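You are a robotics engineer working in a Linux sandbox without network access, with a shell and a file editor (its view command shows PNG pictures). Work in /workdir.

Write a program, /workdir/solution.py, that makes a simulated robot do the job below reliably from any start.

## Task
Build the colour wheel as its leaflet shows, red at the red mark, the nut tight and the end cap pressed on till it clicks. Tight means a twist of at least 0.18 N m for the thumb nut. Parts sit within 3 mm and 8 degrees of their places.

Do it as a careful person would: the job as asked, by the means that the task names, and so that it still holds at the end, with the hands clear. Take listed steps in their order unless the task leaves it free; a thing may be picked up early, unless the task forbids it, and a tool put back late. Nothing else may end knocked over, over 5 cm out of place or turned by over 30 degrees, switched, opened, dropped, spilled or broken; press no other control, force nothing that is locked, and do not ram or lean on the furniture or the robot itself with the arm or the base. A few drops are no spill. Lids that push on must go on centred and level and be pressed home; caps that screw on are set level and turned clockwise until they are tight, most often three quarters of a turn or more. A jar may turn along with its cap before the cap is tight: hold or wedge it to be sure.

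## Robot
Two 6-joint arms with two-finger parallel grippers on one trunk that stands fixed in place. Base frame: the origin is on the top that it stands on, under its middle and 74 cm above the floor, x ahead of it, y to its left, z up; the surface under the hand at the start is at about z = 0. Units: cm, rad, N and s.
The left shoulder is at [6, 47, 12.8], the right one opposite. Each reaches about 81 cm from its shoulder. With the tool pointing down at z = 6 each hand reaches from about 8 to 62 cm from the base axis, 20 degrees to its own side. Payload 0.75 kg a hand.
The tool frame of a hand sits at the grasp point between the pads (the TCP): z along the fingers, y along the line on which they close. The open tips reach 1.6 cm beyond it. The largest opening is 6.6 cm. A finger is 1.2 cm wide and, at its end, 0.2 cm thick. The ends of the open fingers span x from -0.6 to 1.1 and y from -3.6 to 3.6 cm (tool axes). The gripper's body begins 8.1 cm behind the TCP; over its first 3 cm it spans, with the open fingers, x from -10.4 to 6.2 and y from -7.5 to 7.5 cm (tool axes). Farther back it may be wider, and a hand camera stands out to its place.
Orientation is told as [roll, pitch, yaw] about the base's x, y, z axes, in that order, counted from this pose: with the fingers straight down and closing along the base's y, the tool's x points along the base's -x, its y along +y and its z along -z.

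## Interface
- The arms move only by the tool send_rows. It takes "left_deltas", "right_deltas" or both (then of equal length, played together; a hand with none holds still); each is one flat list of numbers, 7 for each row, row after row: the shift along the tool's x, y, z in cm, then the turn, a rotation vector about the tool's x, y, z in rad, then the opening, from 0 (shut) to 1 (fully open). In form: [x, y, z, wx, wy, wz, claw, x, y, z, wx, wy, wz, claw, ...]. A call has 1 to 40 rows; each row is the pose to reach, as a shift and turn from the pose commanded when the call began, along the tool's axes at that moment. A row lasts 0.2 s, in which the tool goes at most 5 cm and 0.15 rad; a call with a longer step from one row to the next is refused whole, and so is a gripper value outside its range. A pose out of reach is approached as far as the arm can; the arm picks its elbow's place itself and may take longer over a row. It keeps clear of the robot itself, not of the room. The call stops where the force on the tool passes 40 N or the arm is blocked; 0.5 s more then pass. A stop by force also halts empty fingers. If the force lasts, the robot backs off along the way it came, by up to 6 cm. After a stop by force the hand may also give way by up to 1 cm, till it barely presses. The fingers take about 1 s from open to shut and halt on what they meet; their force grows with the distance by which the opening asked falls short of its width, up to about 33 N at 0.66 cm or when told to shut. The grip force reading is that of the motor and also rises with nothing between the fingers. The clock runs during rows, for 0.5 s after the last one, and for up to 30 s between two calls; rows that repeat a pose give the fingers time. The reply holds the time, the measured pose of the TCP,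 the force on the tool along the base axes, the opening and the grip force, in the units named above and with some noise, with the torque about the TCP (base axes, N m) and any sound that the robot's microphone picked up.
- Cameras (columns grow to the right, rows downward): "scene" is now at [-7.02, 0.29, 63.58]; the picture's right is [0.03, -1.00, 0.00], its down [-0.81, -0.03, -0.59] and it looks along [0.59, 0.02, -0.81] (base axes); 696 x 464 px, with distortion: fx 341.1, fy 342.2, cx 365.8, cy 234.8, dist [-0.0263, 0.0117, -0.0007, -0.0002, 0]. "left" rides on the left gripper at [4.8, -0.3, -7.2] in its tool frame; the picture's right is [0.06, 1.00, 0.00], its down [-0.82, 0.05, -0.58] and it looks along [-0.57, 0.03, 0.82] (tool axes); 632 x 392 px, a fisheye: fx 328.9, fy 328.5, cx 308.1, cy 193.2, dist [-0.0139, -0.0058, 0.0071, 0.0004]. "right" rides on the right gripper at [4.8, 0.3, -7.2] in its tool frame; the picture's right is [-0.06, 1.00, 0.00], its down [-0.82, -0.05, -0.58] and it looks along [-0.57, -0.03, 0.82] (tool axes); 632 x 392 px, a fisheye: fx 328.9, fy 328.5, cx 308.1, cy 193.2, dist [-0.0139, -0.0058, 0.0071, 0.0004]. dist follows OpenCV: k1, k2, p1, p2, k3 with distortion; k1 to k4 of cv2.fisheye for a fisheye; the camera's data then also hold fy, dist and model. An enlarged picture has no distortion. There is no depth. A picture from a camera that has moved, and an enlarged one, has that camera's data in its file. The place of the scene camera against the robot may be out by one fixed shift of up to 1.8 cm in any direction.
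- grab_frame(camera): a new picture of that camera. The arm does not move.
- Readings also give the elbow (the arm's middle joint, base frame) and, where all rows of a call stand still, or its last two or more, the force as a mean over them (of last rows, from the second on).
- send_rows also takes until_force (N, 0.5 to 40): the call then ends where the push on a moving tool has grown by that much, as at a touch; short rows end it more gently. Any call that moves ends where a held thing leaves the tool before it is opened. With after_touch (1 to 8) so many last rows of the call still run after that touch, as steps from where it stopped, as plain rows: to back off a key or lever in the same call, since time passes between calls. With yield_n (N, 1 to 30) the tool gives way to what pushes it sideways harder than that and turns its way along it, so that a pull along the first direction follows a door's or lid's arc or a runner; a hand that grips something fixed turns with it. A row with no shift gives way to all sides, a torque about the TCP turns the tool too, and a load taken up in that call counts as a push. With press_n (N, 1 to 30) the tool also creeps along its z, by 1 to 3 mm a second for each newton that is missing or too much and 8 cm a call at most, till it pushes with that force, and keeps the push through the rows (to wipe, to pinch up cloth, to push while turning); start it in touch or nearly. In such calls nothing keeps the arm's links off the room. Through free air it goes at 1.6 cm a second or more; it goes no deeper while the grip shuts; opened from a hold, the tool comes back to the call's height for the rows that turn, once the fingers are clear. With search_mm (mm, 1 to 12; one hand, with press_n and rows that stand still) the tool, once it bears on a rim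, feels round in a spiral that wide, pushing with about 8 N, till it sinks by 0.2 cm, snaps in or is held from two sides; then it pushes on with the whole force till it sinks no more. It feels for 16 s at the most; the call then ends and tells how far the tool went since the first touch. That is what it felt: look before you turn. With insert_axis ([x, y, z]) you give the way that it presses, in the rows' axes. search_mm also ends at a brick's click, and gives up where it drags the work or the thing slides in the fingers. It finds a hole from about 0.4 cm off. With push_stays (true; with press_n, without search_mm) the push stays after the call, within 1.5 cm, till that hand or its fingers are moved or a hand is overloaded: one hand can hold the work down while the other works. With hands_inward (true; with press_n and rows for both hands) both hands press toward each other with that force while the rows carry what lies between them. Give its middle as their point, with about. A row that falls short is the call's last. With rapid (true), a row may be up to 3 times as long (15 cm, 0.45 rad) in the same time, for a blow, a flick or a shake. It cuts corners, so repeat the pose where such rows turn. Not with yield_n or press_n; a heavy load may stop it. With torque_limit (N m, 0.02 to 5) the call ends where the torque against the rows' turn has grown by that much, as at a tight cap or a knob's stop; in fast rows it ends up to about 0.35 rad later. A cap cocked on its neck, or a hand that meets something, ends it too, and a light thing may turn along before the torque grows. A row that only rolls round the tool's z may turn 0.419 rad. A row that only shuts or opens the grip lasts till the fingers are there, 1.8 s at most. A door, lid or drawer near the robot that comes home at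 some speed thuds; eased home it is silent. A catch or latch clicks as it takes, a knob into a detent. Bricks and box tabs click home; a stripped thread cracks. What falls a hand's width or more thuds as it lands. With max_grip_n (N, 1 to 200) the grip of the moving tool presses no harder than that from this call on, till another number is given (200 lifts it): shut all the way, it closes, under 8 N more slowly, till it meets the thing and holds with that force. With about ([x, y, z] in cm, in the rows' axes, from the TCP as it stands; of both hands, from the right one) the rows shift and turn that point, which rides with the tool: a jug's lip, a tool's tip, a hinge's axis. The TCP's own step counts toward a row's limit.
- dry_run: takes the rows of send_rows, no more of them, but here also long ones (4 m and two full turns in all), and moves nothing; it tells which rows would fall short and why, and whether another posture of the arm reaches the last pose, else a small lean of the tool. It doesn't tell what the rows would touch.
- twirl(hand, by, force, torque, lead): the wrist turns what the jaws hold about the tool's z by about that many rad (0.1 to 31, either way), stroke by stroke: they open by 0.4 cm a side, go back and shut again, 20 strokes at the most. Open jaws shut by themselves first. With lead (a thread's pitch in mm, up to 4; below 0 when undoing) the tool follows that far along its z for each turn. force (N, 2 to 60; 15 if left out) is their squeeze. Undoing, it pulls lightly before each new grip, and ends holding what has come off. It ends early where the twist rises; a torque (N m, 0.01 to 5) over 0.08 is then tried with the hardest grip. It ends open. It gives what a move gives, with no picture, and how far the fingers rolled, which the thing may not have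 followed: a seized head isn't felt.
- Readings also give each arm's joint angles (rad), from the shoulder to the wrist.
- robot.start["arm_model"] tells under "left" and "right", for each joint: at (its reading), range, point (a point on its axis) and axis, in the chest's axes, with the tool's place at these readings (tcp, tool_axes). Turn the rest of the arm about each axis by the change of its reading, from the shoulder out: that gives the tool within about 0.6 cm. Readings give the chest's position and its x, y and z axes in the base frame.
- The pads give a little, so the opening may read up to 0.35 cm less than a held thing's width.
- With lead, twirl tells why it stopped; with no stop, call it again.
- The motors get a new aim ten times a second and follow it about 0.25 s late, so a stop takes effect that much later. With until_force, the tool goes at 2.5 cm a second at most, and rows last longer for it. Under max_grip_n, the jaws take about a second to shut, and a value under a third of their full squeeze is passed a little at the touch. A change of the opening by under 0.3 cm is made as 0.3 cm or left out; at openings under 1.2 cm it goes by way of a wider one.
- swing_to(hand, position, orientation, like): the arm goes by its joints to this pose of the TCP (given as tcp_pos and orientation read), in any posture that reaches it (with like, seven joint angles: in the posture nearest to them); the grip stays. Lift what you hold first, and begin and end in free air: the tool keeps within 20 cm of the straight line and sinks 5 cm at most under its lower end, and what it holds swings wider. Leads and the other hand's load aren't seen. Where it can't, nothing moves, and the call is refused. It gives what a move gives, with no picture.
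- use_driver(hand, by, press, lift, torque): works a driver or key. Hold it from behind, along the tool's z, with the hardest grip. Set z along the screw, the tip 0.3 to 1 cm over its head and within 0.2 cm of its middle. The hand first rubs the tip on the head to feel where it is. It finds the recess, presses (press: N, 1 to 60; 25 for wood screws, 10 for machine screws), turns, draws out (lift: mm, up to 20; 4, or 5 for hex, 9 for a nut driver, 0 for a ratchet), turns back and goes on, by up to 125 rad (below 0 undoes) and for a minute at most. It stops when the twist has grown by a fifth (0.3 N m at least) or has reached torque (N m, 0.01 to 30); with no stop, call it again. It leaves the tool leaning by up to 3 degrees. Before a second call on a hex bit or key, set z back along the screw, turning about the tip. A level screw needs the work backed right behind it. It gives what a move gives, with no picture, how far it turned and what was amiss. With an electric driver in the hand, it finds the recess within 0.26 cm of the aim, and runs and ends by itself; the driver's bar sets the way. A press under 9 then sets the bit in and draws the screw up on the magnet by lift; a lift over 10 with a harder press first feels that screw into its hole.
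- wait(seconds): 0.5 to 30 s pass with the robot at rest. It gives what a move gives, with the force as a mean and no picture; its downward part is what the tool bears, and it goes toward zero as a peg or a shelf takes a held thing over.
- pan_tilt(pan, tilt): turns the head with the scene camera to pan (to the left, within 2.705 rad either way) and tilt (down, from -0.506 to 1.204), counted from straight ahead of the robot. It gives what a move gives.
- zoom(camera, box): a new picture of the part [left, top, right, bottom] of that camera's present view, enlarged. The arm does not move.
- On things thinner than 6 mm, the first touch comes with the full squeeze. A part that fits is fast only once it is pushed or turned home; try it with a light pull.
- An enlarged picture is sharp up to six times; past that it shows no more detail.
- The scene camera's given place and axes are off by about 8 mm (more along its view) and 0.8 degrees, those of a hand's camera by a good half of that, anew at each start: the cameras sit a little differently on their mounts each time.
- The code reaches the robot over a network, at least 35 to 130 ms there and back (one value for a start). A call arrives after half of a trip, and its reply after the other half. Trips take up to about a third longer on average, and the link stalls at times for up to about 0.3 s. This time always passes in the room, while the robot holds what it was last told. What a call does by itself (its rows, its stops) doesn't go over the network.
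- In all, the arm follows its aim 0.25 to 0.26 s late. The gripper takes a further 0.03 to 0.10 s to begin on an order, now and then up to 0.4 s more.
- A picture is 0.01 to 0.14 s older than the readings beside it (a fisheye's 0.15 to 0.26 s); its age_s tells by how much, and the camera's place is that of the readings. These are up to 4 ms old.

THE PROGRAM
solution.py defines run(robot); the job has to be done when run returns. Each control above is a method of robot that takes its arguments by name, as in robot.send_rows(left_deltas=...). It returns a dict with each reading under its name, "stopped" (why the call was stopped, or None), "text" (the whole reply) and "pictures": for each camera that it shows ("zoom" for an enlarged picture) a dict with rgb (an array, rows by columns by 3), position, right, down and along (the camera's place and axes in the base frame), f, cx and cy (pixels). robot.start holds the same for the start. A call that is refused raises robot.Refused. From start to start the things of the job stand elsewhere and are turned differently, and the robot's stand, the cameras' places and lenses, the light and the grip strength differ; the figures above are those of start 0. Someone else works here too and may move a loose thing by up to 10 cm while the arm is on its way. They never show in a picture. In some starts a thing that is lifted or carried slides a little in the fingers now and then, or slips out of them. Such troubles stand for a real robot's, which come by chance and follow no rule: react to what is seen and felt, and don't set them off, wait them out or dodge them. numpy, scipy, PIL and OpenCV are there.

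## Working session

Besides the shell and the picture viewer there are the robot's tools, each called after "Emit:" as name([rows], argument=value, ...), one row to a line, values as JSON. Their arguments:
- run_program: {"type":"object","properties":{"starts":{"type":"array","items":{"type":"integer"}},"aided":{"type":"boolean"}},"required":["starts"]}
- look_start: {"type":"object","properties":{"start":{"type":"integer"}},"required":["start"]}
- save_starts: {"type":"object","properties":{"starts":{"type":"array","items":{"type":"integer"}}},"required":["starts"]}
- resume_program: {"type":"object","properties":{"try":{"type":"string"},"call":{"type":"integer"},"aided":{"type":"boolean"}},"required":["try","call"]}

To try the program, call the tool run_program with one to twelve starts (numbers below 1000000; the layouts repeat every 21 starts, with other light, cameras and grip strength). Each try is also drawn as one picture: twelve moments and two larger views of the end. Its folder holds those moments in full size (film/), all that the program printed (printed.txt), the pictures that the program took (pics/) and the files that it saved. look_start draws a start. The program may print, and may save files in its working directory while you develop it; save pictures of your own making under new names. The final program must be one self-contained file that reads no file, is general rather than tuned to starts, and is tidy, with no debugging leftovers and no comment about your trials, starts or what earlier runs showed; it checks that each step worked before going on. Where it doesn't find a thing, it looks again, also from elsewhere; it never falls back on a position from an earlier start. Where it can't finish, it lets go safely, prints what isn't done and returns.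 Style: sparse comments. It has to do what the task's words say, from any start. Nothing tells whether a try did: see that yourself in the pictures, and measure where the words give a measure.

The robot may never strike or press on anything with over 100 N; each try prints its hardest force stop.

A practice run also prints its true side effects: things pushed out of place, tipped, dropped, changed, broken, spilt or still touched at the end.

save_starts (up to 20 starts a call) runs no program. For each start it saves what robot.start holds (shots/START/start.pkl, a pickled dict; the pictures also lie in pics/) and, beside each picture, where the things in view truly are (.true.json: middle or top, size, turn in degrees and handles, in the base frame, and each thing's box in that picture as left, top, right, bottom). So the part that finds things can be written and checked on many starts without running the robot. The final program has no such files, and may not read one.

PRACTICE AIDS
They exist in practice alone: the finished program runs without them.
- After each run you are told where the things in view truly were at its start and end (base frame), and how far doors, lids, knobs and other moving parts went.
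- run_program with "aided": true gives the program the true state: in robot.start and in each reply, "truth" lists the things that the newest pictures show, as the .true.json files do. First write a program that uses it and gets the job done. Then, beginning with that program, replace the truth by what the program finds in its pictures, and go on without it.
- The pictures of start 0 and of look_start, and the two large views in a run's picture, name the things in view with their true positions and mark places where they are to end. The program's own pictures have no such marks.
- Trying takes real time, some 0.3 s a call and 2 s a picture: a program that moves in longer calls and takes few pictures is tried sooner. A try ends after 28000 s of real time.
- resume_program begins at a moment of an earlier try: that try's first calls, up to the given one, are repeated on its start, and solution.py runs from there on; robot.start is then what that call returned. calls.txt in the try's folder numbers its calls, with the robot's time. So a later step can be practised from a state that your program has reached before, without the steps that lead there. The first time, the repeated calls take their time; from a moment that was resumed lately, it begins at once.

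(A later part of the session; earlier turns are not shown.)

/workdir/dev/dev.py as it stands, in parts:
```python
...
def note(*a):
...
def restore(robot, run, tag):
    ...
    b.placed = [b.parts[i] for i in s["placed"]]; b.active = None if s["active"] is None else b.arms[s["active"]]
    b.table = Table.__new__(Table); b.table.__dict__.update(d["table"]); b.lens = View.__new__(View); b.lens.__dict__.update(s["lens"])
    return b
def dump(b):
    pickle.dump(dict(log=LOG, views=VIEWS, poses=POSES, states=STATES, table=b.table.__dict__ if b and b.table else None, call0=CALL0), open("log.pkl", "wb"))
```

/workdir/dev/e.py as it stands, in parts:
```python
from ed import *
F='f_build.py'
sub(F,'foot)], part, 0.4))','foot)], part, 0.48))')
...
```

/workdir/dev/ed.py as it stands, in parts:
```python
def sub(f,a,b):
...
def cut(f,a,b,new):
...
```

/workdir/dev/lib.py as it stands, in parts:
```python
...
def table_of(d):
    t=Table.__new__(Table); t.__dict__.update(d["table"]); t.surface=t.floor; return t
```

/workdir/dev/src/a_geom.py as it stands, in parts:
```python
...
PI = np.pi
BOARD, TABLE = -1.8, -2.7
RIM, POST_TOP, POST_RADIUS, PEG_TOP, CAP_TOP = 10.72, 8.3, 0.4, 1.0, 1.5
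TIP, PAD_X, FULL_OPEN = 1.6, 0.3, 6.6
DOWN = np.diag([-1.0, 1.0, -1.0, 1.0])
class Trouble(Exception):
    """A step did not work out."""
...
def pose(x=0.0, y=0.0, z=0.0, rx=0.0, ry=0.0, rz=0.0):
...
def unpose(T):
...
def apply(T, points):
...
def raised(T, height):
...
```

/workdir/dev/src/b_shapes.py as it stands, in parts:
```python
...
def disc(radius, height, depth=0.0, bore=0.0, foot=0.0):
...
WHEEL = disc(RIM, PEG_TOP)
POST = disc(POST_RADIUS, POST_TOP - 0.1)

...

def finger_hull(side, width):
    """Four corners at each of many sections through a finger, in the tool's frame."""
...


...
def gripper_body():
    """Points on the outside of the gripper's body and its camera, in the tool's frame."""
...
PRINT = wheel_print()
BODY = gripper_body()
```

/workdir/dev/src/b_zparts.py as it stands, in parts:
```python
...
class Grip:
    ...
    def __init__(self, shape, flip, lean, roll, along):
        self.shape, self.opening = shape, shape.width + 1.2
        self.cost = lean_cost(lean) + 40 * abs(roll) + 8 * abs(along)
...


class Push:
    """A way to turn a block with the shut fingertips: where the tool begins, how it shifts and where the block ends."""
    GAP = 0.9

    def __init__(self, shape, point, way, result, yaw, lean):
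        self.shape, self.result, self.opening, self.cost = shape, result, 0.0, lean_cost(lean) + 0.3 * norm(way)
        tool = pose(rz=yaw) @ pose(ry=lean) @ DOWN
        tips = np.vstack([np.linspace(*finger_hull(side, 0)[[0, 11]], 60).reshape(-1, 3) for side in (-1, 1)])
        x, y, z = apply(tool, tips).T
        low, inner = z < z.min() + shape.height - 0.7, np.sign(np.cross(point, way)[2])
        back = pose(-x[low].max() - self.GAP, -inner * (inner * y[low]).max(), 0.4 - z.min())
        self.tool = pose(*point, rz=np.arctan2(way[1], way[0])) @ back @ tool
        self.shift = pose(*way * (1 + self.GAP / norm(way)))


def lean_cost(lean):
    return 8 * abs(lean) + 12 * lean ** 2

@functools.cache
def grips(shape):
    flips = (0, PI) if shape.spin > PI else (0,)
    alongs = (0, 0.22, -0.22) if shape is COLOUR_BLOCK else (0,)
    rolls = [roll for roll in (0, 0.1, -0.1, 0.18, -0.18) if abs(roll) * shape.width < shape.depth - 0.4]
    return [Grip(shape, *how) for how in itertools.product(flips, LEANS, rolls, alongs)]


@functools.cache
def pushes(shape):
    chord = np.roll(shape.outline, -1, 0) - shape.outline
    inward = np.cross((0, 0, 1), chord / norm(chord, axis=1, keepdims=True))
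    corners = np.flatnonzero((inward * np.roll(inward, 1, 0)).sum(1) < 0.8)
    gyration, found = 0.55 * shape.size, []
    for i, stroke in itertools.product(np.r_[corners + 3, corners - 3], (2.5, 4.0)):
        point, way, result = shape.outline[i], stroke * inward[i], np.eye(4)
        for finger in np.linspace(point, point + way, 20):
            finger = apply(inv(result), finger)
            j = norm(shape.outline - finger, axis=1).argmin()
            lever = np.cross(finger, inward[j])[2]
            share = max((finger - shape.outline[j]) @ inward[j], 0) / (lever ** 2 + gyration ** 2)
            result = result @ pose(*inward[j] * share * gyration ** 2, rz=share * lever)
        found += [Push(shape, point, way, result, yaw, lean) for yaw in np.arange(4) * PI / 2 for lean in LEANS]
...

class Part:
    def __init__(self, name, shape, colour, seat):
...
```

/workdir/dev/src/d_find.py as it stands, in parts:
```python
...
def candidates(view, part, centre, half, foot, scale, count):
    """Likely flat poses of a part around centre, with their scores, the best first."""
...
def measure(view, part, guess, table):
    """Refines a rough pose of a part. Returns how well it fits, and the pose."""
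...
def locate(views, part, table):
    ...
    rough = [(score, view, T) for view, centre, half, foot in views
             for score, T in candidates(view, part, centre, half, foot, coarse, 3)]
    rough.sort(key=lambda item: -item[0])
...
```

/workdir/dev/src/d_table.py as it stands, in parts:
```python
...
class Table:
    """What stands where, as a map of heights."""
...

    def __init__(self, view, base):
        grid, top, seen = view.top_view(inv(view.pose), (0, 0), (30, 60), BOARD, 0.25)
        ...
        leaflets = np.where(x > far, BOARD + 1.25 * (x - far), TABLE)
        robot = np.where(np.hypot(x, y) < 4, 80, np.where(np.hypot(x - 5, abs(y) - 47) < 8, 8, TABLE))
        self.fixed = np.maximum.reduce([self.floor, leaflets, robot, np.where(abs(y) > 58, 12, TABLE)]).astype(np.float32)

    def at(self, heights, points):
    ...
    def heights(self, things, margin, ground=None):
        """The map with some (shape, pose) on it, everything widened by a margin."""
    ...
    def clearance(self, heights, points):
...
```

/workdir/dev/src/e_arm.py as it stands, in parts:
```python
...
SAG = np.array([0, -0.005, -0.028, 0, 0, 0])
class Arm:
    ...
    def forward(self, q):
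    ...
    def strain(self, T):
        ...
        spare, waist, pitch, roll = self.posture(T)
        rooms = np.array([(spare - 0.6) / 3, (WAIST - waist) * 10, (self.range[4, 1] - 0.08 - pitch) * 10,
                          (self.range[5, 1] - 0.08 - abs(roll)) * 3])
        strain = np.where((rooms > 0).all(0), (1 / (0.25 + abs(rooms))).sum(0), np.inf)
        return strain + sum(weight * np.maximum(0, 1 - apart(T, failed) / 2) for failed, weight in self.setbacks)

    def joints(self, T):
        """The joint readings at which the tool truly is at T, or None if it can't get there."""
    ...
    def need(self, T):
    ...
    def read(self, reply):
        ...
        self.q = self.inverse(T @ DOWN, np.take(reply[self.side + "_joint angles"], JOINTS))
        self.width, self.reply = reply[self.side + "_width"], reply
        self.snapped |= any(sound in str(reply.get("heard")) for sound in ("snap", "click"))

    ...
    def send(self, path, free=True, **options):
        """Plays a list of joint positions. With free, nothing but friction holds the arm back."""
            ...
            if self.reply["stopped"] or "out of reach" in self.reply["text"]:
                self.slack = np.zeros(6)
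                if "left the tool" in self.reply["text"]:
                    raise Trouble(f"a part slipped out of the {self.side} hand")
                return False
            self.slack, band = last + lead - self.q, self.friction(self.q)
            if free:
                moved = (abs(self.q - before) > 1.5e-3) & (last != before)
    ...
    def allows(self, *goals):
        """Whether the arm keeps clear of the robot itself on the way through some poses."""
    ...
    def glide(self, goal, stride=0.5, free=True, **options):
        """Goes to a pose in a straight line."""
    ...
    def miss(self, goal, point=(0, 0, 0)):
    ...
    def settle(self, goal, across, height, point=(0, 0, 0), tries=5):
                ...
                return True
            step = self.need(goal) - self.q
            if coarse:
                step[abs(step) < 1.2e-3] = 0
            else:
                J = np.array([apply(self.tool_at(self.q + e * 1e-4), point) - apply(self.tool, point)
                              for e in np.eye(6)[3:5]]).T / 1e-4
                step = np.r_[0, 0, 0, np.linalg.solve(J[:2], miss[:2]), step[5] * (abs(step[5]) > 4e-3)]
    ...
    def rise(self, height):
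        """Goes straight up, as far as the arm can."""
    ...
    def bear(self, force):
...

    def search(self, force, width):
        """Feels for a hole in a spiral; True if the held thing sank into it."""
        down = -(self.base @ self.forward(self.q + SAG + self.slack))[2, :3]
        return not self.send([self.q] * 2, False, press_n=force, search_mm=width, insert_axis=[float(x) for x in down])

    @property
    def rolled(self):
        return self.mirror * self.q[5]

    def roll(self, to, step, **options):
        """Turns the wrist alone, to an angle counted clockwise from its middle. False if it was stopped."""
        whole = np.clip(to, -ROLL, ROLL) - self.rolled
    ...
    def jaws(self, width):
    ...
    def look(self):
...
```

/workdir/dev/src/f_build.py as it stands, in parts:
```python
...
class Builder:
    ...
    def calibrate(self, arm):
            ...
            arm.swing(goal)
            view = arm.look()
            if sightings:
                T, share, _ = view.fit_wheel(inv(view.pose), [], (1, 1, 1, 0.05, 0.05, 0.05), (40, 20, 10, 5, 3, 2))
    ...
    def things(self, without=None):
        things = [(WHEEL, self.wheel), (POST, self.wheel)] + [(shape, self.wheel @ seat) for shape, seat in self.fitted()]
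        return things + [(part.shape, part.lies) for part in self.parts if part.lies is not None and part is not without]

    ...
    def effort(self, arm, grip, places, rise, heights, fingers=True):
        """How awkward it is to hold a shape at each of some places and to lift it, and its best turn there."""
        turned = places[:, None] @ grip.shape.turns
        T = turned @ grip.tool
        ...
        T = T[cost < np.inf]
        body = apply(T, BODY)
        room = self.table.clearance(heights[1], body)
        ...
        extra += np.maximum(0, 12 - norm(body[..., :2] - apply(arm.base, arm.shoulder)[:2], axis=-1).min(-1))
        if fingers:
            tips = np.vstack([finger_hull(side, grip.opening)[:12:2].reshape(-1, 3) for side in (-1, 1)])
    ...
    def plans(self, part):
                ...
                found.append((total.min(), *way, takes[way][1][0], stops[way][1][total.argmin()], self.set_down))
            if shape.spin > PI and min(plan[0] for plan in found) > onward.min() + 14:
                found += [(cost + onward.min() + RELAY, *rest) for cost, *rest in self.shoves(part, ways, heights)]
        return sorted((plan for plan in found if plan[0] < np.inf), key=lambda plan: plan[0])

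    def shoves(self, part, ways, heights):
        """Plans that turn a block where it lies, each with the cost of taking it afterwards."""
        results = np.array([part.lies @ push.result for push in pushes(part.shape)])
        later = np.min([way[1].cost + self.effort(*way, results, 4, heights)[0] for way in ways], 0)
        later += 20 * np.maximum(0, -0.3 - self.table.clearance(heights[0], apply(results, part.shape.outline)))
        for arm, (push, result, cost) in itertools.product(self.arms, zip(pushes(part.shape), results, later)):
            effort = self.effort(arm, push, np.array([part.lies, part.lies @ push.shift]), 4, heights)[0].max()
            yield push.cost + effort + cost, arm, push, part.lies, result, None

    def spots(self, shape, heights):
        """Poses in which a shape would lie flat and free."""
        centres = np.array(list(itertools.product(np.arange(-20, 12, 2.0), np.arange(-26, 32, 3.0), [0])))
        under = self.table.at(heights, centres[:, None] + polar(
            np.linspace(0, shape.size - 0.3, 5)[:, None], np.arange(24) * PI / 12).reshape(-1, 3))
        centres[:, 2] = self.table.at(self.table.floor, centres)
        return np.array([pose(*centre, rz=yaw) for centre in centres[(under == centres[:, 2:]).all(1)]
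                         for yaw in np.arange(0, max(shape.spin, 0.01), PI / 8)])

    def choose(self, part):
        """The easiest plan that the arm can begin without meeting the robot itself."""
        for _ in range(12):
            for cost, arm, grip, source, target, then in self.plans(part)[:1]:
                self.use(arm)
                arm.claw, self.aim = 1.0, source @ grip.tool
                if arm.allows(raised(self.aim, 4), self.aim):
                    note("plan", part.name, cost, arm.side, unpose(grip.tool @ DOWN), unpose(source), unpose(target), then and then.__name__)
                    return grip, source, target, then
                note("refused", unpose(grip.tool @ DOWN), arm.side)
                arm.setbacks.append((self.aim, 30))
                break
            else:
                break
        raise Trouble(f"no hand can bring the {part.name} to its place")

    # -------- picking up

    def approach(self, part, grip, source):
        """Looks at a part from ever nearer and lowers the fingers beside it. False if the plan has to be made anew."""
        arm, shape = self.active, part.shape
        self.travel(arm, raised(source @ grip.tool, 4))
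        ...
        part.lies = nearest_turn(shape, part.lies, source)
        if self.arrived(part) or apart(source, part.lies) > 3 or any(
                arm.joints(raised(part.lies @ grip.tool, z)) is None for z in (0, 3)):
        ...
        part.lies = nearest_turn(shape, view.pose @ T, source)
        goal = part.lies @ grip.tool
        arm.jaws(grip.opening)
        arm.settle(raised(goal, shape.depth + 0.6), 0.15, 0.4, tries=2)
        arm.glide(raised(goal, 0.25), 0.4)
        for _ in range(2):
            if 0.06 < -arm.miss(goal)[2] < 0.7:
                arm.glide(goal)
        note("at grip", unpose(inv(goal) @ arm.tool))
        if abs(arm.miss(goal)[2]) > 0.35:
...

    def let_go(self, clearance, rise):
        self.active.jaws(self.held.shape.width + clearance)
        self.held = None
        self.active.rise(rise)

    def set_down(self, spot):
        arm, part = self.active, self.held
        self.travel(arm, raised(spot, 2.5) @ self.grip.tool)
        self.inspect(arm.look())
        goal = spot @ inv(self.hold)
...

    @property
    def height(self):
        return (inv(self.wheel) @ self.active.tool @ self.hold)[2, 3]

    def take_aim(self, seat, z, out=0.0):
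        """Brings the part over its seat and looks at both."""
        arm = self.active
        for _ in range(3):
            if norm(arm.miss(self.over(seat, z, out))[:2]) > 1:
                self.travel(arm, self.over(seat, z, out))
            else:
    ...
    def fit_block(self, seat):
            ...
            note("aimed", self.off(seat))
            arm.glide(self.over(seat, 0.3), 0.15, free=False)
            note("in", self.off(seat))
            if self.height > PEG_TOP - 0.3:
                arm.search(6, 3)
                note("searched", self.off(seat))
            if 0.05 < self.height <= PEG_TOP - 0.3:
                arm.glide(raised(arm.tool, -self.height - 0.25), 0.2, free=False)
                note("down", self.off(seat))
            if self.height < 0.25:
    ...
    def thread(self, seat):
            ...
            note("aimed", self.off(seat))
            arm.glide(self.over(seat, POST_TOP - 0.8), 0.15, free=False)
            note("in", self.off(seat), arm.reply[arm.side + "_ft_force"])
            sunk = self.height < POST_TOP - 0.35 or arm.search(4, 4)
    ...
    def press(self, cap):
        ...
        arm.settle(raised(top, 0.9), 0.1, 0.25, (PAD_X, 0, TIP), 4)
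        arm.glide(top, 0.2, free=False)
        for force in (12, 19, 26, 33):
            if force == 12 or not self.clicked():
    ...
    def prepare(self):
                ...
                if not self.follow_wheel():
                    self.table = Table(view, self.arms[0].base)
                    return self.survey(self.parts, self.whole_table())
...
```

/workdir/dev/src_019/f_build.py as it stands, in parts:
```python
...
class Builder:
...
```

```bash
cd /workdir/dev; cp -r src src_020; export OMP_NUM_THREADS=1 OPENBLAS_NUM_THREADS=1; python - <<'E'
from ed import *
# ---- pushes
cut('b_zparts.py','class Push:','def lean_cost','''class Push:
    """A way to shove a shape with the shut fingertips: where the tool begins and how it shifts."""
    GAP = 0.9

    def __init__(self, shape, point, way, result, yaw, lean):
        self.result, self.opening, self.turns = result, 0.0, np.eye(4)[None]
        self.cost = lean_cost(lean) + 0.3 * norm(way)
        tool = pose(rz=yaw) @ pose(ry=lean) @ DOWN
        x, y, z = apply(tool, SHUT_TIPS).T
        low, inner = z < z.min() + max(shape.height - 0.7, 0.3), np.sign(np.cross(point, way)[2])
        back = pose(-x[low].max() - self.GAP, -inner * (inner * y[low]).max(), 0.4 - z.min())
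        self.tool = pose(*point, rz=np.arctan2(way[1], way[0])) @ back @ tool
        self.shift = pose(*way * (1 + self.GAP / norm(way)))


''')
cut('b_zparts.py','@functools.cache\ndef pushes','class Part:','''@functools.cache
def strokes(shape):
    """Where and how far a fingertip may shove a shape without slipping, and where the shape then ends."""
    chord = np.roll(shape.outline, -1, 0) - shape.outline
    inward = np.cross((0, 0, 1), chord / norm(chord, axis=1, keepdims=True))
    smooth = np.flatnonzero((np.roll(inward, 2, 0) * np.roll(inward, -3, 0)).sum(1) > 0.7)
    found = []
    for i, slant in itertools.product(smooth[::len(smooth) // 14], (-0.4, 0, 0.4)):
        step, result = apply(pose(rz=slant), 0.25 * inward[i]), np.eye(4)
        lever = np.cross((0, 0, 1), shape.outline[i])
        for count in range(1, 25):
            local = step @ result[:3, :3]
            if local @ inward[i] < 0.75 * norm(step):
                break
            turn = lever @ local / (0.45 * shape.size ** 2 + lever @ lever)
            result = result @ pose(*(local - turn * lever), rz=turn)
            if count in (10, 16, 24):
                found.append((shape.outline[i], count * step, result))
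    return found


''')
sub('b_zparts.py','self.shape, self.opening = shape, shape.width + 1.2','self.shape, self.opening, self.turns = shape, shape.width + 1.2, shape.turns')
sub('b_shapes.py','def finger_hull','@functools.cache\ndef finger_hull')
sub('b_shapes.py','BODY = gripper_body()','''BODY = gripper_body()
SHUT_TIPS = np.vstack([np.linspace(*finger_hull(side, 0)[[0, 11]], 60).reshape(-1, 3) for side in (-1, 1)])
PALM = np.array([(x, side * y, z) for x, y, z in ((6.6, 1.5, -11.9), (0, 8, -8.9), (-4, 7, -10.3)) for side in (-1, 1)])''')
sub('b_shapes.py','POST = disc(','MOUNT, SHOULDER, FOOT = disc(11.2, 1.0), disc(7.0, 14.0), disc(5.6, 1.0)\nPOST = disc(')
# ---- finder
cut('d_find.py','             for score, T in candidates(view, part, centre, half, foot, coarse, 3)]',None,'''             for score, T in candidates(view, part, centre, half, foot, coarse, 4)]
    rough.sort(key=lambda item: -item[0])
    fits = [(0.0, None)]
    for score, view, T in rough[:6]:
        if score > 0.55 * rough[0][0] and max(fit for fit, _ in fits) < 0.9:
            for _, T in candidates(view, part, T[:2, 3], (1, 1), T[2, 3], coarse / 2.5, 1):
                flips = (0, PI) if part.shape.spin > PI else (0,)
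                fits += [measure(view, part, T @ pose(rz=flip), table) for flip in flips]
    return max(fits, key=lambda fit: fit[0])
''')
sub('d_table.py','''        robot = np.where(np.hypot(x, y) < 4, 80, np.where(np.hypot(x - 5, abs(y) - 47) < 8, 8, TABLE))
        self.fixed = np.maximum.reduce([self.floor, leaflets, robot, np.where(abs(y) > 58, 12, TABLE)]).astype(np.float32)
''','''        walls = np.where((np.hypot(x, y) < 4) | (abs(y) > 58), 80, TABLE)
        self.robot = [(FOOT, base)] + [(shape, base @ pose(*at[:2])) for at in shoulders for shape in (MOUNT, SHOULDER)]
        self.fixed = np.maximum.reduce([self.floor, leaflets, walls]).astype(np.float32)
''')
sub('d_table.py','walls = np.where((np.hypot(x, y) < 4) | (abs(y) > 58), 80, TABLE)','walls = np.where(np.hypot(x, y) < 4, 80, np.where(abs(y) > 58, 12, TABLE))')
sub('d_table.py','def __init__(self, view, base):','def __init__(self, view, base, shoulders):')
sub('f_build.py','Table(view, self.arms[0].base)','Table(view, self.arms[0].base, [arm.shoulder for arm in self.arms])')
sub('f_build.py','''        return things + [(part.shape, part.lies)''','''        things += self.table.robot
        return things + [(part.shape, part.lies)''')
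sub('b_shapes.py','disc(7.0, 14.0)','disc(7.0, 9.0)')
# ---- arm
sub('e_arm.py','''    def joints(self, T):''','''    def berth(self, T, width):
        """For poses of the tool: how far the hand is from where the robot would halt it before its own mount."""
        points = np.vstack([PALM, *(finger_hull(side, width)[[0, 4, 8, 11, 23]].reshape(-1, 3) for side in (-1, 1))])
        points = apply(inv(self.base) @ T, points) - self.shoulder * (1, 1, 0)
        return norm(points - np.clip(points, (-10, -2.9, -10), (4.6, 2.9, 6.2)), axis=-1).min(-1) - 7.15

    def joints(self, T):''')
sub('e_arm.py','''        rooms = np.array([(spare - 0.6) / 3,''','''        rooms = np.array([(spare - 0.6) / 5,''')
sub('e_arm.py','''(1 / (0.25 + abs(rooms))).sum(0)''','''(1 / (0.18 + abs(rooms))).sum(0)''')
sub('e_arm.py','''        self.width, self.reply = reply[self.side + "_width"], reply
''','''        self.width, self.squeeze, self.reply = reply[self.side + "_width"], reply[self.side + "_grip_force"], reply
''')
sub('e_arm.py','''                self.slack = np.zeros(6)
                if "left''','''                self.slack = -SAG
                if "left''')
sub('e_arm.py','''                self.slack = np.zeros(6)
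                return False
        return True

    @property
    def twist''','''                self.slack = -SAG
                return False
        return True

    @property
    def twist''')
sub('e_arm.py','''            step = self.need(goal) - self.q
            if coarse:
''','''            step = self.need(goal) - self.q
            if norm(miss) > 1.5 or norm(turn) > 0.07:
                self.glide(goal)
                continue
            if coarse:
''')
cut('e_arm.py','    def search(','    @property\n    def rolled','''    def search(self, force, width):
        """Feels for a hole in a spiral; True if the held thing sank into it."""
        down = -(self.base @ self.forward(self.q + SAG + self.slack))[2, :3]
        if not self.send([self.q] * 2, False, press_n=force, search_mm=width, insert_axis=[float(x) for x in down]):
            return True
        rows = [float(x) for k in range(1, 8) for x in (*0.2 * k * down, 0, 0, 0, self.claw)]
        self.read(self.robot.send_rows(**{self.side + "_deltas": rows}, until_force=1))  # a stop resets the command
        self.slack = -SAG
        return False

''')
# ---- planning
sub('f_build.py','places[:, None] @ grip.shape.turns','places[:, None] @ grip.turns')
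cut('f_build.py','        body = apply(T, BODY)','        if fingers:','''        room, berth = self.table.clearance(heights[1], apply(T, BODY)), arm.berth(T, grip.opening)
        extra = np.where((room > 0.3) & (berth > -0.8), 2 / (0.2 + abs(room)) + 3 * np.maximum(0, 2 - berth) ** 2, np.inf)
''')
cut('f_build.py','            if shape.spin > PI and min(plan[0]','        return sorted((plan','''            if min(plan[0] for plan in found) > onward.min() + 14 and not self.on_post(part.lies):
                found += [(cost + onward.min() + RELAY, *rest) for cost, *rest in self.shoves(part, ways, heights)]
''')
cut('f_build.py','    def shoves(','    def spots(','''    def shoves(self, part, ways, heights):
        """Plans that shove a part to where it is easier to take, allowing for a turn that is not foreseen."""
        shape = part.shape
        results = np.array([[part.lies @ result @ pose(rz=a) for a in (0, -0.25, 0.25)] for *_, result in strokes(shape)])
        later = np.min([way[1].cost + self.effort(*way, results.reshape(-1, 4, 4), 4, heights)[0] for way in ways], 0)
        later, results = np.minimum(later, 45).reshape(-1, 3).mean(1), results[:, 0]
        later += 0.7 * (apart(at_origin(results), self.wheel, 2) - apart(at_origin(part.lies), self.wheel, 2))
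        later += 20 * np.maximum(0, -0.3 - self.table.clearance(heights[0], apply(results, shape.outline)))
        for i in later.argsort()[:30]:
            for yaw, lean in itertools.product(np.arange(8) * PI / 4, (0, 0.25, -0.25, 0.45, -0.45, -0.6)):
                push = Push(shape, *strokes(shape)[i], yaw, lean)
                for arm in self.arms:
                    effort = self.effort(arm, push, np.array([part.lies, part.lies @ push.shift]), 4, heights)[0].max()
                    yield push.cost + effort + later[i], arm, push, part.lies, results[i], None

''')
sub('f_build.py','(apart(at_origin(results), self.wheel, 2) - apart(at_origin(part.lies), self.wheel, 2))','(norm((results - self.wheel)[:, :2, 3], axis=1) - norm((part.lies - self.wheel)[:2, 3]))')
cut('f_build.py','    def choose(','    # -------- picking up','''    def choose(self, part):
        """The easiest plan that the arm can begin without meeting the robot itself."""
        for _ in range(12):
            plans = self.plans(part)
            if not plans:
                break
            cost, arm, grip, source, target, then = plans[0]
            self.use(arm)
            arm.claw, self.aim = 1.0, source @ grip.tool
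            if arm.berth(self.aim, FULL_OPEN) < 2:
                arm.jaws(grip.opening)
            if arm.allows(raised(self.aim, 4), self.aim):
                note("plan", part.name, cost, arm.side, unpose(grip.tool @ DOWN), unpose(source), unpose(target), then and then.__name__, arm.berth(self.aim, grip.opening))
                return grip, source, target, then
            note("refused", unpose(grip.tool @ DOWN), arm.side, arm.berth(self.aim, grip.opening))
            arm.setbacks.append((self.aim, 30))
        part.missed.append(part.lies)
        part.lies = None
        raise Trouble(f"no hand can bring the {part.name} to its place")

''')
cut('f_build.py','        if self.arrived(part) or apart(source','        view = arm.look()\n        T, share','''        goal = part.lies @ grip.tool
        if self.arrived(part) or apart(source, part.lies) > 3 or any(arm.joints(raised(goal, z)) is None for z in (0, 3)):
            return False
        if arm.berth(goal, arm.width) < 2 and not arm.allows(goal):
            return False
        if not arm.glide(raised(goal, shape.depth + 0.8), 1.0):
            raise Trouble(f"the hand was stopped over the {part.name}")
''')
sub('f_build.py','''        for _ in range(2):
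            if 0.06 < -arm.miss(goal)[2] < 0.7:
''','''        for _ in range(3):
            if 0.06 < -arm.miss(goal)[2] < 0.9 or arm.miss(goal)[2] > 0.25:
''')
cut('f_build.py','    def let_go(','    def set_down(','''    def let_go(self, clearance, rise):
        arm = self.active
        arm.jaws(self.held.shape.width + clearance)
        arm.rise(rise)
        if arm.squeeze > 8:
            raise Trouble(f"the {self.held.name} stuck in the fingers")
        self.held = None

''')
cut('f_build.py','            arm.glide(self.over(seat, 0.3), 0.15, free=False)','                arm.search(6, 3)','''            self.lower(0.3)
            note("in", self.off(seat))
            if PEG_TOP - 0.3 < self.height < PEG_TOP:
                arm.bear(5)
            if self.height > PEG_TOP - 0.3:
''')
sub('f_build.py','''                arm.glide(raised(arm.tool, -self.height - 0.25), 0.2, free=False)
''','''                self.lower(-0.25)
''')
sub('f_build.py','''            arm.glide(self.over(seat, POST_TOP - 0.8), 0.15, free=False)
''','''            self.lower(POST_TOP - 0.8)
''')
sub('f_build.py','''    def take_aim(''','''    def lower(self, z):
        self.active.glide(raised(self.active.tool, z - self.height), 0.15, free=False)

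    def take_aim(''')
sub('f_build.py','''        arm.glide(top, 0.2, free=False)
''','''        arm.glide(raised(arm.tool, arm.miss(top)[2]), 0.2, free=False)
''')
sub('f_build.py','for _ in range(12):\n            try:','for _ in range(16):\n            try:')
s=open('dev.py').read()
s=s.replace('b.table.__dict__.update(d["table"]);','b.table.__dict__.update(d["table"]); b.table.robot = [(FOOT, b.arms[0].base)] + [(h, b.arms[0].base @ pose(*a.shoulder[:2])) for a in b.arms for h in (MOUNT, SHOULDER)];')
s=s.replace('table=b.table.__dict__ if b and b.table else None','table={k: v for k, v in b.table.__dict__.items() if k != "robot"} if b and b.table else None')
open('dev.py','w').write(s)
s=open('lib.py').read()
s=s.replace('t.surface=t.floor; return t','t.surface=t.floor; A=d["states"]["ready"]["arms"]; t.robot=[(FOOT,A[0]["base"])]+[(h,A[0]["base"]@pose(*a["shoulder"][:2])) for a in A for h in (MOUNT,SHOULDER)]; return t')
open('lib.py','w').write(s)
E
cat p1.py; python s1.py s ../runs/020_start6 ../runs/020_start2
```

```text
from lib import *
import time
Ts=pickle.load(open('/workdir/dev/scene_T.pkl','rb'))
def world(s):
    d=pickle.load(open(f'../shots/{s}/start.pkl','rb')); v=View(d['pictures']['scene']); T=Ts[s]
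    b=Builder(types.SimpleNamespace(start=d)); W=pose(32.2,.3 if s in (0,4,9,13) else -4.7,2.7)
    v.pose=inv(T); v.white=bare_face(v,T); b.table=Table(v,inv(W))
    for a in b.arms: a.base=inv(W)
    tr={t['name']:t for t in json.load(open(f'../shots/{s}/pics/000_scene.true.json'))['things']}
    for p in b.parts:
        t=[t for n,t in tr.items() if p.name.split()[0] in n.split()]
        if not t: p.lies=pose(17.5,23,BOARD); continue
        t=t[0]; c=t['centre']; p.lies=inv(W)@pose(c[0],c[1],c[2]-p.shape.height/2,rz=np.radians(t['yaw']))
        if t['tilt']>2:
            R=pose(ry=-np.radians(t['tilt'])) if c[0]<25 else pose(rx=-np.sign(c[1])*np.radians(t['tilt']))
            p.lies=inv(W)@pose(*c)@R@pose(z=-p.shape.height/2,rz=np.radians(t['yaw']))
        elif c[2]-p.shape.height/2>.6: p.lies[2,3]=BOARD
        else: p.lies[2,3]=TABLE
    return b
if __name__=='__main__':
  for s in map(int,sys.argv[1:]):
    b=world(s); t0=time.time(); msg=''
    for p in b.parts:
        for k in range(4):
            pl=b.plans(p)
            if not pl: msg+=f'\n   !!{p.name} {unpose(p.lies)}'; break
            cost,arm,g,src,tgt,then=pl[0]; final=then==b.fit
            if not final or cost>9: msg+=f" [{p.name.split()[0]} {cost:.0f} {arm.side[0]} {np.degrees(tilt_of(g.tool@DOWN)):.0f}{'P' if then is None else 'R' if g.rough else ''}"+('' if final else f' ->{tgt[0,3]:.0f},{tgt[1,3]:.0f}')+']'
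            if final: break
            p.lies=tgt
        p.lies=None; b.placed.append(p)
    print(s,round(time.time()-t0),np.ravel(b.table.spans),msg,flush=True)
020_start6 
020_start2 
```

```bash
cd /workdir/dev; wc -l src/*; cat build.sh; cat p1.py; cat x1.py
```

```text
   93 src/a_geom.py
  130 src/b_shapes.py
   98 src/b_zparts.py
  158 src/c_view.py
  125 src/d_find.py
   53 src/d_table.py
  273 src/e_arm.py
  744 src/f_build.py
   14 src/g_run.py
 1688 total
#!/bin/bash
# usage: build.sh [experiment.py]
cd /workdir/dev
python - "$@" <<'P'
import glob,sys
s='\n\n'.join(open(f).read().rstrip('\n')+'\n' for f in sorted(glob.glob('src/*.py')))
if len(sys.argv)>1: s+=open('dev.py').read()+open(sys.argv[1]).read()
else: s=''.join(l for l in s.splitlines(True) if not l.lstrip().startswith('note('))
compile(s,'s','exec'); open('../solution.py','w').write(s)
P
from lib import *
import time
Ts=pickle.load(open('/workdir/dev/scene_T.pkl','rb'))
def world(s):
    d=pickle.load(open(f'../shots/{s}/start.pkl','rb')); v=View(d['pictures']['scene']); T=Ts[s]
    b=Builder(types.SimpleNamespace(start=d)); W=pose(32.2,.3 if s in (0,4,9,13) else -4.7,2.7)
    v.pose=inv(T); v.white=bare_face(v,T); b.table=Table(v,inv(W))
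    for a in b.arms: a.base=inv(W)
    tr={t['name']:t for t in json.load(open(f'../shots/{s}/pics/000_scene.true.json'))['things']}
    for p in b.parts:
        t=[t for n,t in tr.items() if p.name.split()[0] in n.split()]
        if not t: p.lies=pose(17.5,23,BOARD); continue
        t=t[0]; c=t['centre']; p.lies=inv(W)@pose(c[0],c[1],c[2]-p.shape.height/2,rz=np.radians(t['yaw']))
        if t['tilt']>2:
            R=pose(ry=-np.radians(t['tilt'])) if c[0]<25 else pose(rx=-np.sign(c[1])*np.radians(t['tilt']))
            p.lies=inv(W)@pose(*c)@R@pose(z=-p.shape.height/2,rz=np.radians(t['yaw']))
        elif c[2]-p.shape.height/2>.6: p.lies[2,3]=BOARD
        else: p.lies[2,3]=TABLE
    return b
if __name__=='__main__':
  for s in map(int,sys.argv[1:]):
    b=world(s); t0=time.time(); msg=''
    for p in b.parts:
        for k in range(4):
            pl=b.plans(p)
            if not pl: msg+=f'\n   !!{p.name} {unpose(p.lies)}'; break
            cost,arm,g,src,tgt,then=pl[0]; final=then==b.fit
            if not final or cost>9: msg+=f" [{p.name.split()[0]} {cost:.0f} {arm.side[0]} {np.degrees(tilt_of(g.tool@DOWN)):.0f}{'P' if then is None else 'R' if g.rough else ''}"+('' if final else f' ->{tgt[0,3]:.0f},{tgt[1,3]:.0f}')+']'
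            if final: break
            p.lies=tgt
        p.lies=None; b.placed.append(p)
    print(s,round(time.time()-t0),np.ravel(b.table.spans),msg,flush=True)
def run(robot):
    b = Builder(Rec(robot))
    try:
        b.prepare()
        check(b, "ready")
        for i in range(17):
            b.assemble(b.parts[i]); check(b, i)
        b.park(b.active)
    except Exception:
        traceback.print_exc(file=NOTES)
    dump(b); NOTES.flush()
```

```bash
cd /workdir/dev; cat src/e_arm.py src/g_run.py
```

```text
# ---------------------------------------------------------------- arms

JOINTS = [0, 1, 3, 4, 5, 6]
WAIST, ROLL = 1.31, 2.85
STIFFNESS = np.array([280, 280, 280, 60, 60, 30])
SAG = np.array([0, -0.005, -0.028, 0, 0, 0])


class Arm:
    """One arm, steered by its joints so that their offsets, sag and friction can be allowed for."""

    def __init__(self, robot, side):
        self.robot, self.side = robot, side
        start = robot.start
        model, chest = start["arm_model"][side], frame(start["chest axes"], start["chest position"])
        self.zero, self.range = np.take(model["at"], JOINTS), np.take(model["range"], JOINTS, 0)
        self.points = apply(chest, np.take(model["point"], JOINTS, 0))
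        self.axes = np.take(model["axis"], JOINTS, 0) @ chest[:3, :3].T
        self.axes /= norm(self.axes, axis=1, keepdims=True)
        self.twists = np.zeros((6, 4, 4))
        self.twists[:, :3, :3] = np.cross(np.eye(3), self.axes[:, None])
        self.twists[:, :3, 3] = np.cross(self.points, self.axes)
        self.tool_at_zero = chest @ frame(model["tool_axes"], model["tcp"])
        self.shoulder, elbow, wrist = self.points[[1, 2, 4]]
        self.wrist, self.mirror = apply(inv(self.tool_at_zero), wrist), -np.sign(self.shoulder[1])
        self.stretch = norm(elbow - self.shoulder) + norm(wrist - elbow)
        self.q, self.slack, self.claw, self.snapped = self.zero, np.zeros(6), 1.0, False
        self.read(start)
        self.stated_mount = inv(self.forward(self.q)) @ View(start["pictures"][side]).stated
        self.base, self.offsets, self.mount = np.eye(4), np.zeros(6), self.stated_mount
        self.white, self.setbacks = None, []

    def chain(self, q):
        turn = (q - self.zero)[:, None, None]
        links = np.eye(4) + np.sin(turn) * self.twists + (1 - np.cos(turn)) * (self.twists @ self.twists)
        return np.array(list(itertools.accumulate(links, np.matmul)))

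    def forward(self, q):
        return self.chain(q)[-1] @ self.tool_at_zero

    def jacobian(self, q):
        chain = self.chain(q)
        T = chain[-1] @ self.tool_at_zero
        axes = (chain[:, :3, :3] @ self.axes[..., None])[..., 0]
        points = (chain[:, :3, :3] @ self.points[..., None])[..., 0] + chain[:, :3, 3]
        return T, np.c_[np.cross(axes, T[:3, 3] - points), axes].T

    def inverse(self, goal, q):
        for _ in range(20):
            T, J = self.jacobian(q)
            error = np.r_[goal[:3, 3] - T[:3, 3], cv2.Rodrigues(goal[:3, :3] @ T[:3, :3].T)[0].ravel()]
            step = np.linalg.solve(J, error)
            q = q + step / max(1, 2 * abs(step).max())
            if abs(step).max() < 1e-4:
                break
        return q

    def tool_at(self, q):
        return self.base @ self.forward(q + self.offsets)

    @property
    def tool(self):
        return self.tool_at(self.q)

    def posture(self, T):
        """For poses of the tool: spare reach, the waist's turn toward the trunk, wrist pitch and wrist roll."""
        T = inv(self.base) @ T
        wrist = T[..., :3, :3] @ self.wrist + T[..., :3, 3] - self.shoulder
        distance, heading = norm(wrist, axis=-1), np.arctan2(wrist[..., 1], wrist[..., 0])
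        rise = np.arcsin(wrist[..., 2] / distance) - np.arccos(np.minimum(distance / self.stretch, 1))
        forearm, y, z = polar(np.cos(rise), heading, np.sin(rise)), T[..., :3, 1], T[..., :3, 2]
        hinge = np.cross(forearm, z)
        roll = self.mirror * np.arctan2((np.cross(hinge, y) * z).sum(-1), (hinge * y).sum(-1)) - self.offsets[5]
        return self.stretch - distance, self.mirror * heading, np.arccos((forearm * z).sum(-1)), roll

    def strain(self, T):
        """How near the arm is to its limits, and to poses where it has failed; infinite beyond its limits."""
        spare, waist, pitch, roll = self.posture(T)
        rooms = np.array([(spare - 0.6) / 5, (WAIST - waist) * 10, (self.range[4, 1] - 0.08 - pitch) * 10,
                          (self.range[5, 1] - 0.08 - abs(roll)) * 3])
        strain = np.where((rooms > 0).all(0), (1 / (0.18 + abs(rooms))).sum(0), np.inf)
        return strain + sum(weight * np.maximum(0, 1 - apart(T, failed) / 2) for failed, weight in self.setbacks)

    def berth(self, T, width):
        """For poses of the tool: how far the hand is from where the robot would halt it before its own mount."""
        points = np.vstack([PALM, *(finger_hull(side, width)[[0, 4, 8, 11, 23]].reshape(-1, 3) for side in (-1, 1))])
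        points = apply(inv(self.base) @ T, points) - self.shoulder * (1, 1, 0)
        return norm(points - np.clip(points, (-10, -2.9, -10), (4.6, 2.9, 6.2)), axis=-1).min(-1) - 7.15

    def joints(self, T):
        """The joint readings at which the tool truly is at T, or None if it can't get there."""
        spare, waist, pitch, roll = self.posture(T)
        if spare < 0.25 or waist > WAIST + 0.025:
            return None
        q = self.inverse(inv(self.base) @ T, np.array([waist, 0.2, 1.3, 0, pitch, roll])) - self.offsets
        return q if (q > self.range[:, 0] + 0.01).all() and (q < self.range[:, 1] - 0.01).all() else None

    def need(self, T):
        q = self.joints(T)
        if q is None:
            raise Trouble(f"the {self.side} hand can't reach its goal")
        return q

    def read(self, reply):
        T = pose(*reply[self.side + "_tcp_pos"])
        T[:3, :3] = Rotation.from_euler("xyz", reply[self.side + "_orientation"]).as_matrix()
        self.q = self.inverse(T @ DOWN, np.take(reply[self.side + "_joint angles"], JOINTS))
        self.width, self.squeeze, self.reply = reply[self.side + "_width"], reply[self.side + "_grip_force"], reply
        self.snapped |= any(sound in str(reply.get("heard")) for sound in ("snap", "click"))

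    def friction(self, q):
        """How far the command has to lead each joint before it moves."""
        reach = norm(self.forward(q)[:2, 3] - self.shoulder[:2])
        return np.array([3.5, 1.5 + 0.21 * reach, 8, 3, 3, 4]) / 1000

    def rows(self, path):
        """The rows for a list of joint positions, with the last one and the lead of its command."""
        origin, rows, last, lead = inv(self.forward(self.q + SAG + self.slack)), [], self.q, self.slack
        row = np.zeros(6)
        for q in path:
            turning = abs(q - last) > 3e-4
            lead, last = np.where(turning, self.friction(q) * np.sign(q - last), lead), np.where(turning, q, last)
            turn, row = row[3:], unpose(origin @ self.forward(last + SAG + lead))
            if norm(row[3:] - turn) > PI:
                row[3:] *= 1 - 2 * PI / norm(row[3:])
            rows += [*row, self.claw]
        return {self.side + "_deltas": [float(x) for x in rows]}, last, lead

    def send(self, path, free=True, **options):
        """Plays a list of joint positions. With free, nothing but friction holds the arm back."""
        for first in range(0, len(path), 40):
            before = self.q
            rows, last, lead = self.rows(path[first:first + 40])
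            self.read(self.robot.send_rows(**rows, **options))
            if self.reply["stopped"] or "out of reach" in self.reply["text"]:
                self.slack = -SAG
                if "left the tool" in self.reply["text"]:
                    raise Trouble(f"a part slipped out of the {self.side} hand")
                return False
            self.slack, band = last + lead - self.q, self.friction(self.q)
            if free:
                moved = (abs(self.q - before) > 1.5e-3) & (last != before)
                self.slack = np.where(moved, band * np.sign(lead), np.clip(self.slack, -band, band))
        return True

    def route(self, goals, pace=1.0):
        """Joint positions on the way through some poses."""
        path, last = [], self.q
        for q in map(self.need, goals):
            way = self.jacobian((q + last) / 2)[1] @ (q - last)
            count = int(max(norm(way[:3]) / 2.6, norm(way[3:]) / 0.1, abs(q - last).max() / 0.1) / pace + 1 + 1 / pace)
            share = np.linspace(0, 1, count + 1)[1:, None]
            path += [*(last + (q - last) * (share - 0.04 * np.sin(2 * PI * share))), q]
            last = q
        return path

    def allows(self, *goals):
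        """Whether the arm keeps clear of the robot itself on the way through some poses."""
        return "short" not in self.robot.dry_run(**self.rows(self.route(goals, 3)[:40])[0])["text"]

    def swing(self, *goals):
        if not self.send(self.route(goals)):
            raise Trouble(f"the {self.side} hand was stopped on its way")

    def glide(self, goal, stride=0.5, free=True, **options):
        """Goes to a pose in a straight line."""
        start = self.tool
        way = unpose(inv(start) @ goal)
        count = int(max(norm(way[:3]) / stride, norm(way[3:]) / 0.08)) + 1
        path = [self.need(start @ pose(*way * k / count)) for k in range(1, count + 1)]
        return self.send(path + path[-1:], free, **options)

    def miss(self, goal, point=(0, 0, 0)):
        return apply(goal, point) - apply(self.tool, point)

    def settle(self, goal, across, height, point=(0, 0, 0), tries=5):
        """Brings a point of the tool close to its goal, at last with the wrist, which sticks least."""
        for _ in range(tries):
            miss, turn = self.miss(goal, point), unpose(inv(self.tool) @ goal)[3:]
            note("  miss", miss, np.degrees(turn))
            coarse = abs(miss[2]) > height or norm(turn) > 0.02 or norm(miss[:2]) > 0.3
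            if not coarse and norm(miss[:2]) < across:
                return True
            step = self.need(goal) - self.q
            if norm(miss) > 1.5 or norm(turn) > 0.07:
                self.glide(goal)
                continue
            if coarse:
                step[abs(step) < 1.2e-3] = 0
            else:
                J = np.array([apply(self.tool_at(self.q + e * 1e-4), point) - apply(self.tool, point)
                              for e in np.eye(6)[3:5]]).T / 1e-4
                step = np.r_[0, 0, 0, np.linalg.solve(J[:2], miss[:2]), step[5] * (abs(step[5]) > 4e-3)]
            self.send([self.q + step] * 3)
        return False

    def rise(self, height):
        """Goes straight up, as far as the arm can."""
        goals = [raised(self.tool, z) for z in np.arange(height, 0.2, -0.5)]
        goal = next((T for T in goals if self.joints(T) is not None), self.tool)
        for _ in range(4):
            if self.miss(goal)[2] > 0.6:
                self.glide(goal, 0.8)

    def bear(self, force):
        """Pushes straight down with about that force, without leaning the tool."""
        step = self.jacobian(self.q)[1][2] / 100 / STIFFNESS * -force
        self.send([self.q + step * share for share in (0.25, 0.5, 0.75, 1, 1, 1)], False)

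    def ease(self):
        self.bear(0.5)

    def search(self, force, width):
        """Feels for a hole in a spiral; True if the held thing sank into it."""
        down = -(self.base @ self.forward(self.q + SAG + self.slack))[2, :3]
        if not self.send([self.q] * 2, False, press_n=force, search_mm=width, insert_axis=[float(x) for x in down]):
            return True
        rows = [float(x) for k in range(1, 8) for x in (*0.2 * k * down, 0, 0, 0, self.claw)]
        self.read(self.robot.send_rows(**{self.side + "_deltas": rows}, until_force=1))  # a stop resets the command
        self.slack = -SAG
        return False

    @property
    def rolled(self):
        return self.mirror * self.q[5]

    def roll(self, to, step, **options):
        """Turns the wrist alone, to an angle counted clockwise from its middle. False if it was stopped."""
        whole = np.clip(to, -ROLL, ROLL) - self.rolled
        for by in [whole / 2] * 2 if abs(whole) > 3 else [whole]:
            turns = [*np.linspace(0, by, int(abs(by) / step) + 2)[1:], by, by]
            rows = [x for turn in turns for x in (0, 0, 0, 0, 0, float(turn), self.claw)]
            self.read(self.robot.send_rows(**{self.side + "_deltas": rows}, **options))
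            if self.reply["stopped"]:
                self.slack = -SAG
                return False
        return True

    @property
    def twist(self):
        return self.reply[self.side + "_wrist_torque"][2]

    def jaws(self, width):
        self.claw = float(np.clip(width / FULL_OPEN, 0, 1))
        self.send([self.q] * 2, False)

    def look(self):
        """A picture from the hand's camera, with the fingers masked."""
        time.sleep(0.3)  # the picture is older than the readings
        view = View(self.robot.grab_frame(camera=self.side)["pictures"][self.side])
        view.mount = self.mount @ inv(self.forward(self.q) @ self.stated_mount) @ view.stated
        view.pose, view.white = self.tool @ view.mount, self.white
        view.cover_fingers(inv(view.mount), self.width)
        return view

    def calibrate(self, sightings, fingers=None):
        """Fits the base, the joints' offsets and the camera's mount to sightings of the wheel."""
        def unpack(x):
            return pose(*x[:6]) @ base, x[6:12], pose(*x[12:]) @ self.stated_mount

        def errors(x):
            base, offsets, mount = unpack(x)
            seen = [unpose(base @ self.forward(q + offsets) @ mount @ T) / (0.04, 0.04, 0.05, 0.002, 0.002, 0.002)
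                    for q, T in sightings]
            prior = np.r_[x[3:5] / 0.005, offsets / (0.005, 0.007, 0.007, 0.04, 0.03, 0.03), x[12:15] / 0.6, x[15:] / 0.007]
            if fingers is not None:
                prior = np.r_[prior, (mount[:3, 3] - fingers) / 0.03]
            return np.r_[np.ravel(seen), prior]

        base = pose(*self.base[:3, 3], rz=yaw_of(self.base))
        fit = least_squares(errors, np.zeros(18), loss="soft_l1", f_scale=2, x_scale="jac")
        self.base, self.offsets, self.mount = unpack(fit.x)
        return np.abs(fit.fun[:6 * len(sightings)]).reshape(-1, 6).max(1)
def run(robot):
    builder = Builder(robot)
    try:
        builder.prepare()
        for part in builder.parts:
            builder.assemble(part)
            print(f"Fitted: {part.name}")
        builder.park(builder.active)
    except builder.setback as trouble:
        print(f"Giving up: {trouble}")
        builder.withdraw()
    missing = [part.name for part in builder.parts if part not in builder.placed]
    print("Not done: " + ", ".join(missing) if missing
          else f"Done: the nut held a twist of {builder.twist:.2f} N m and the end cap clicked.")
```

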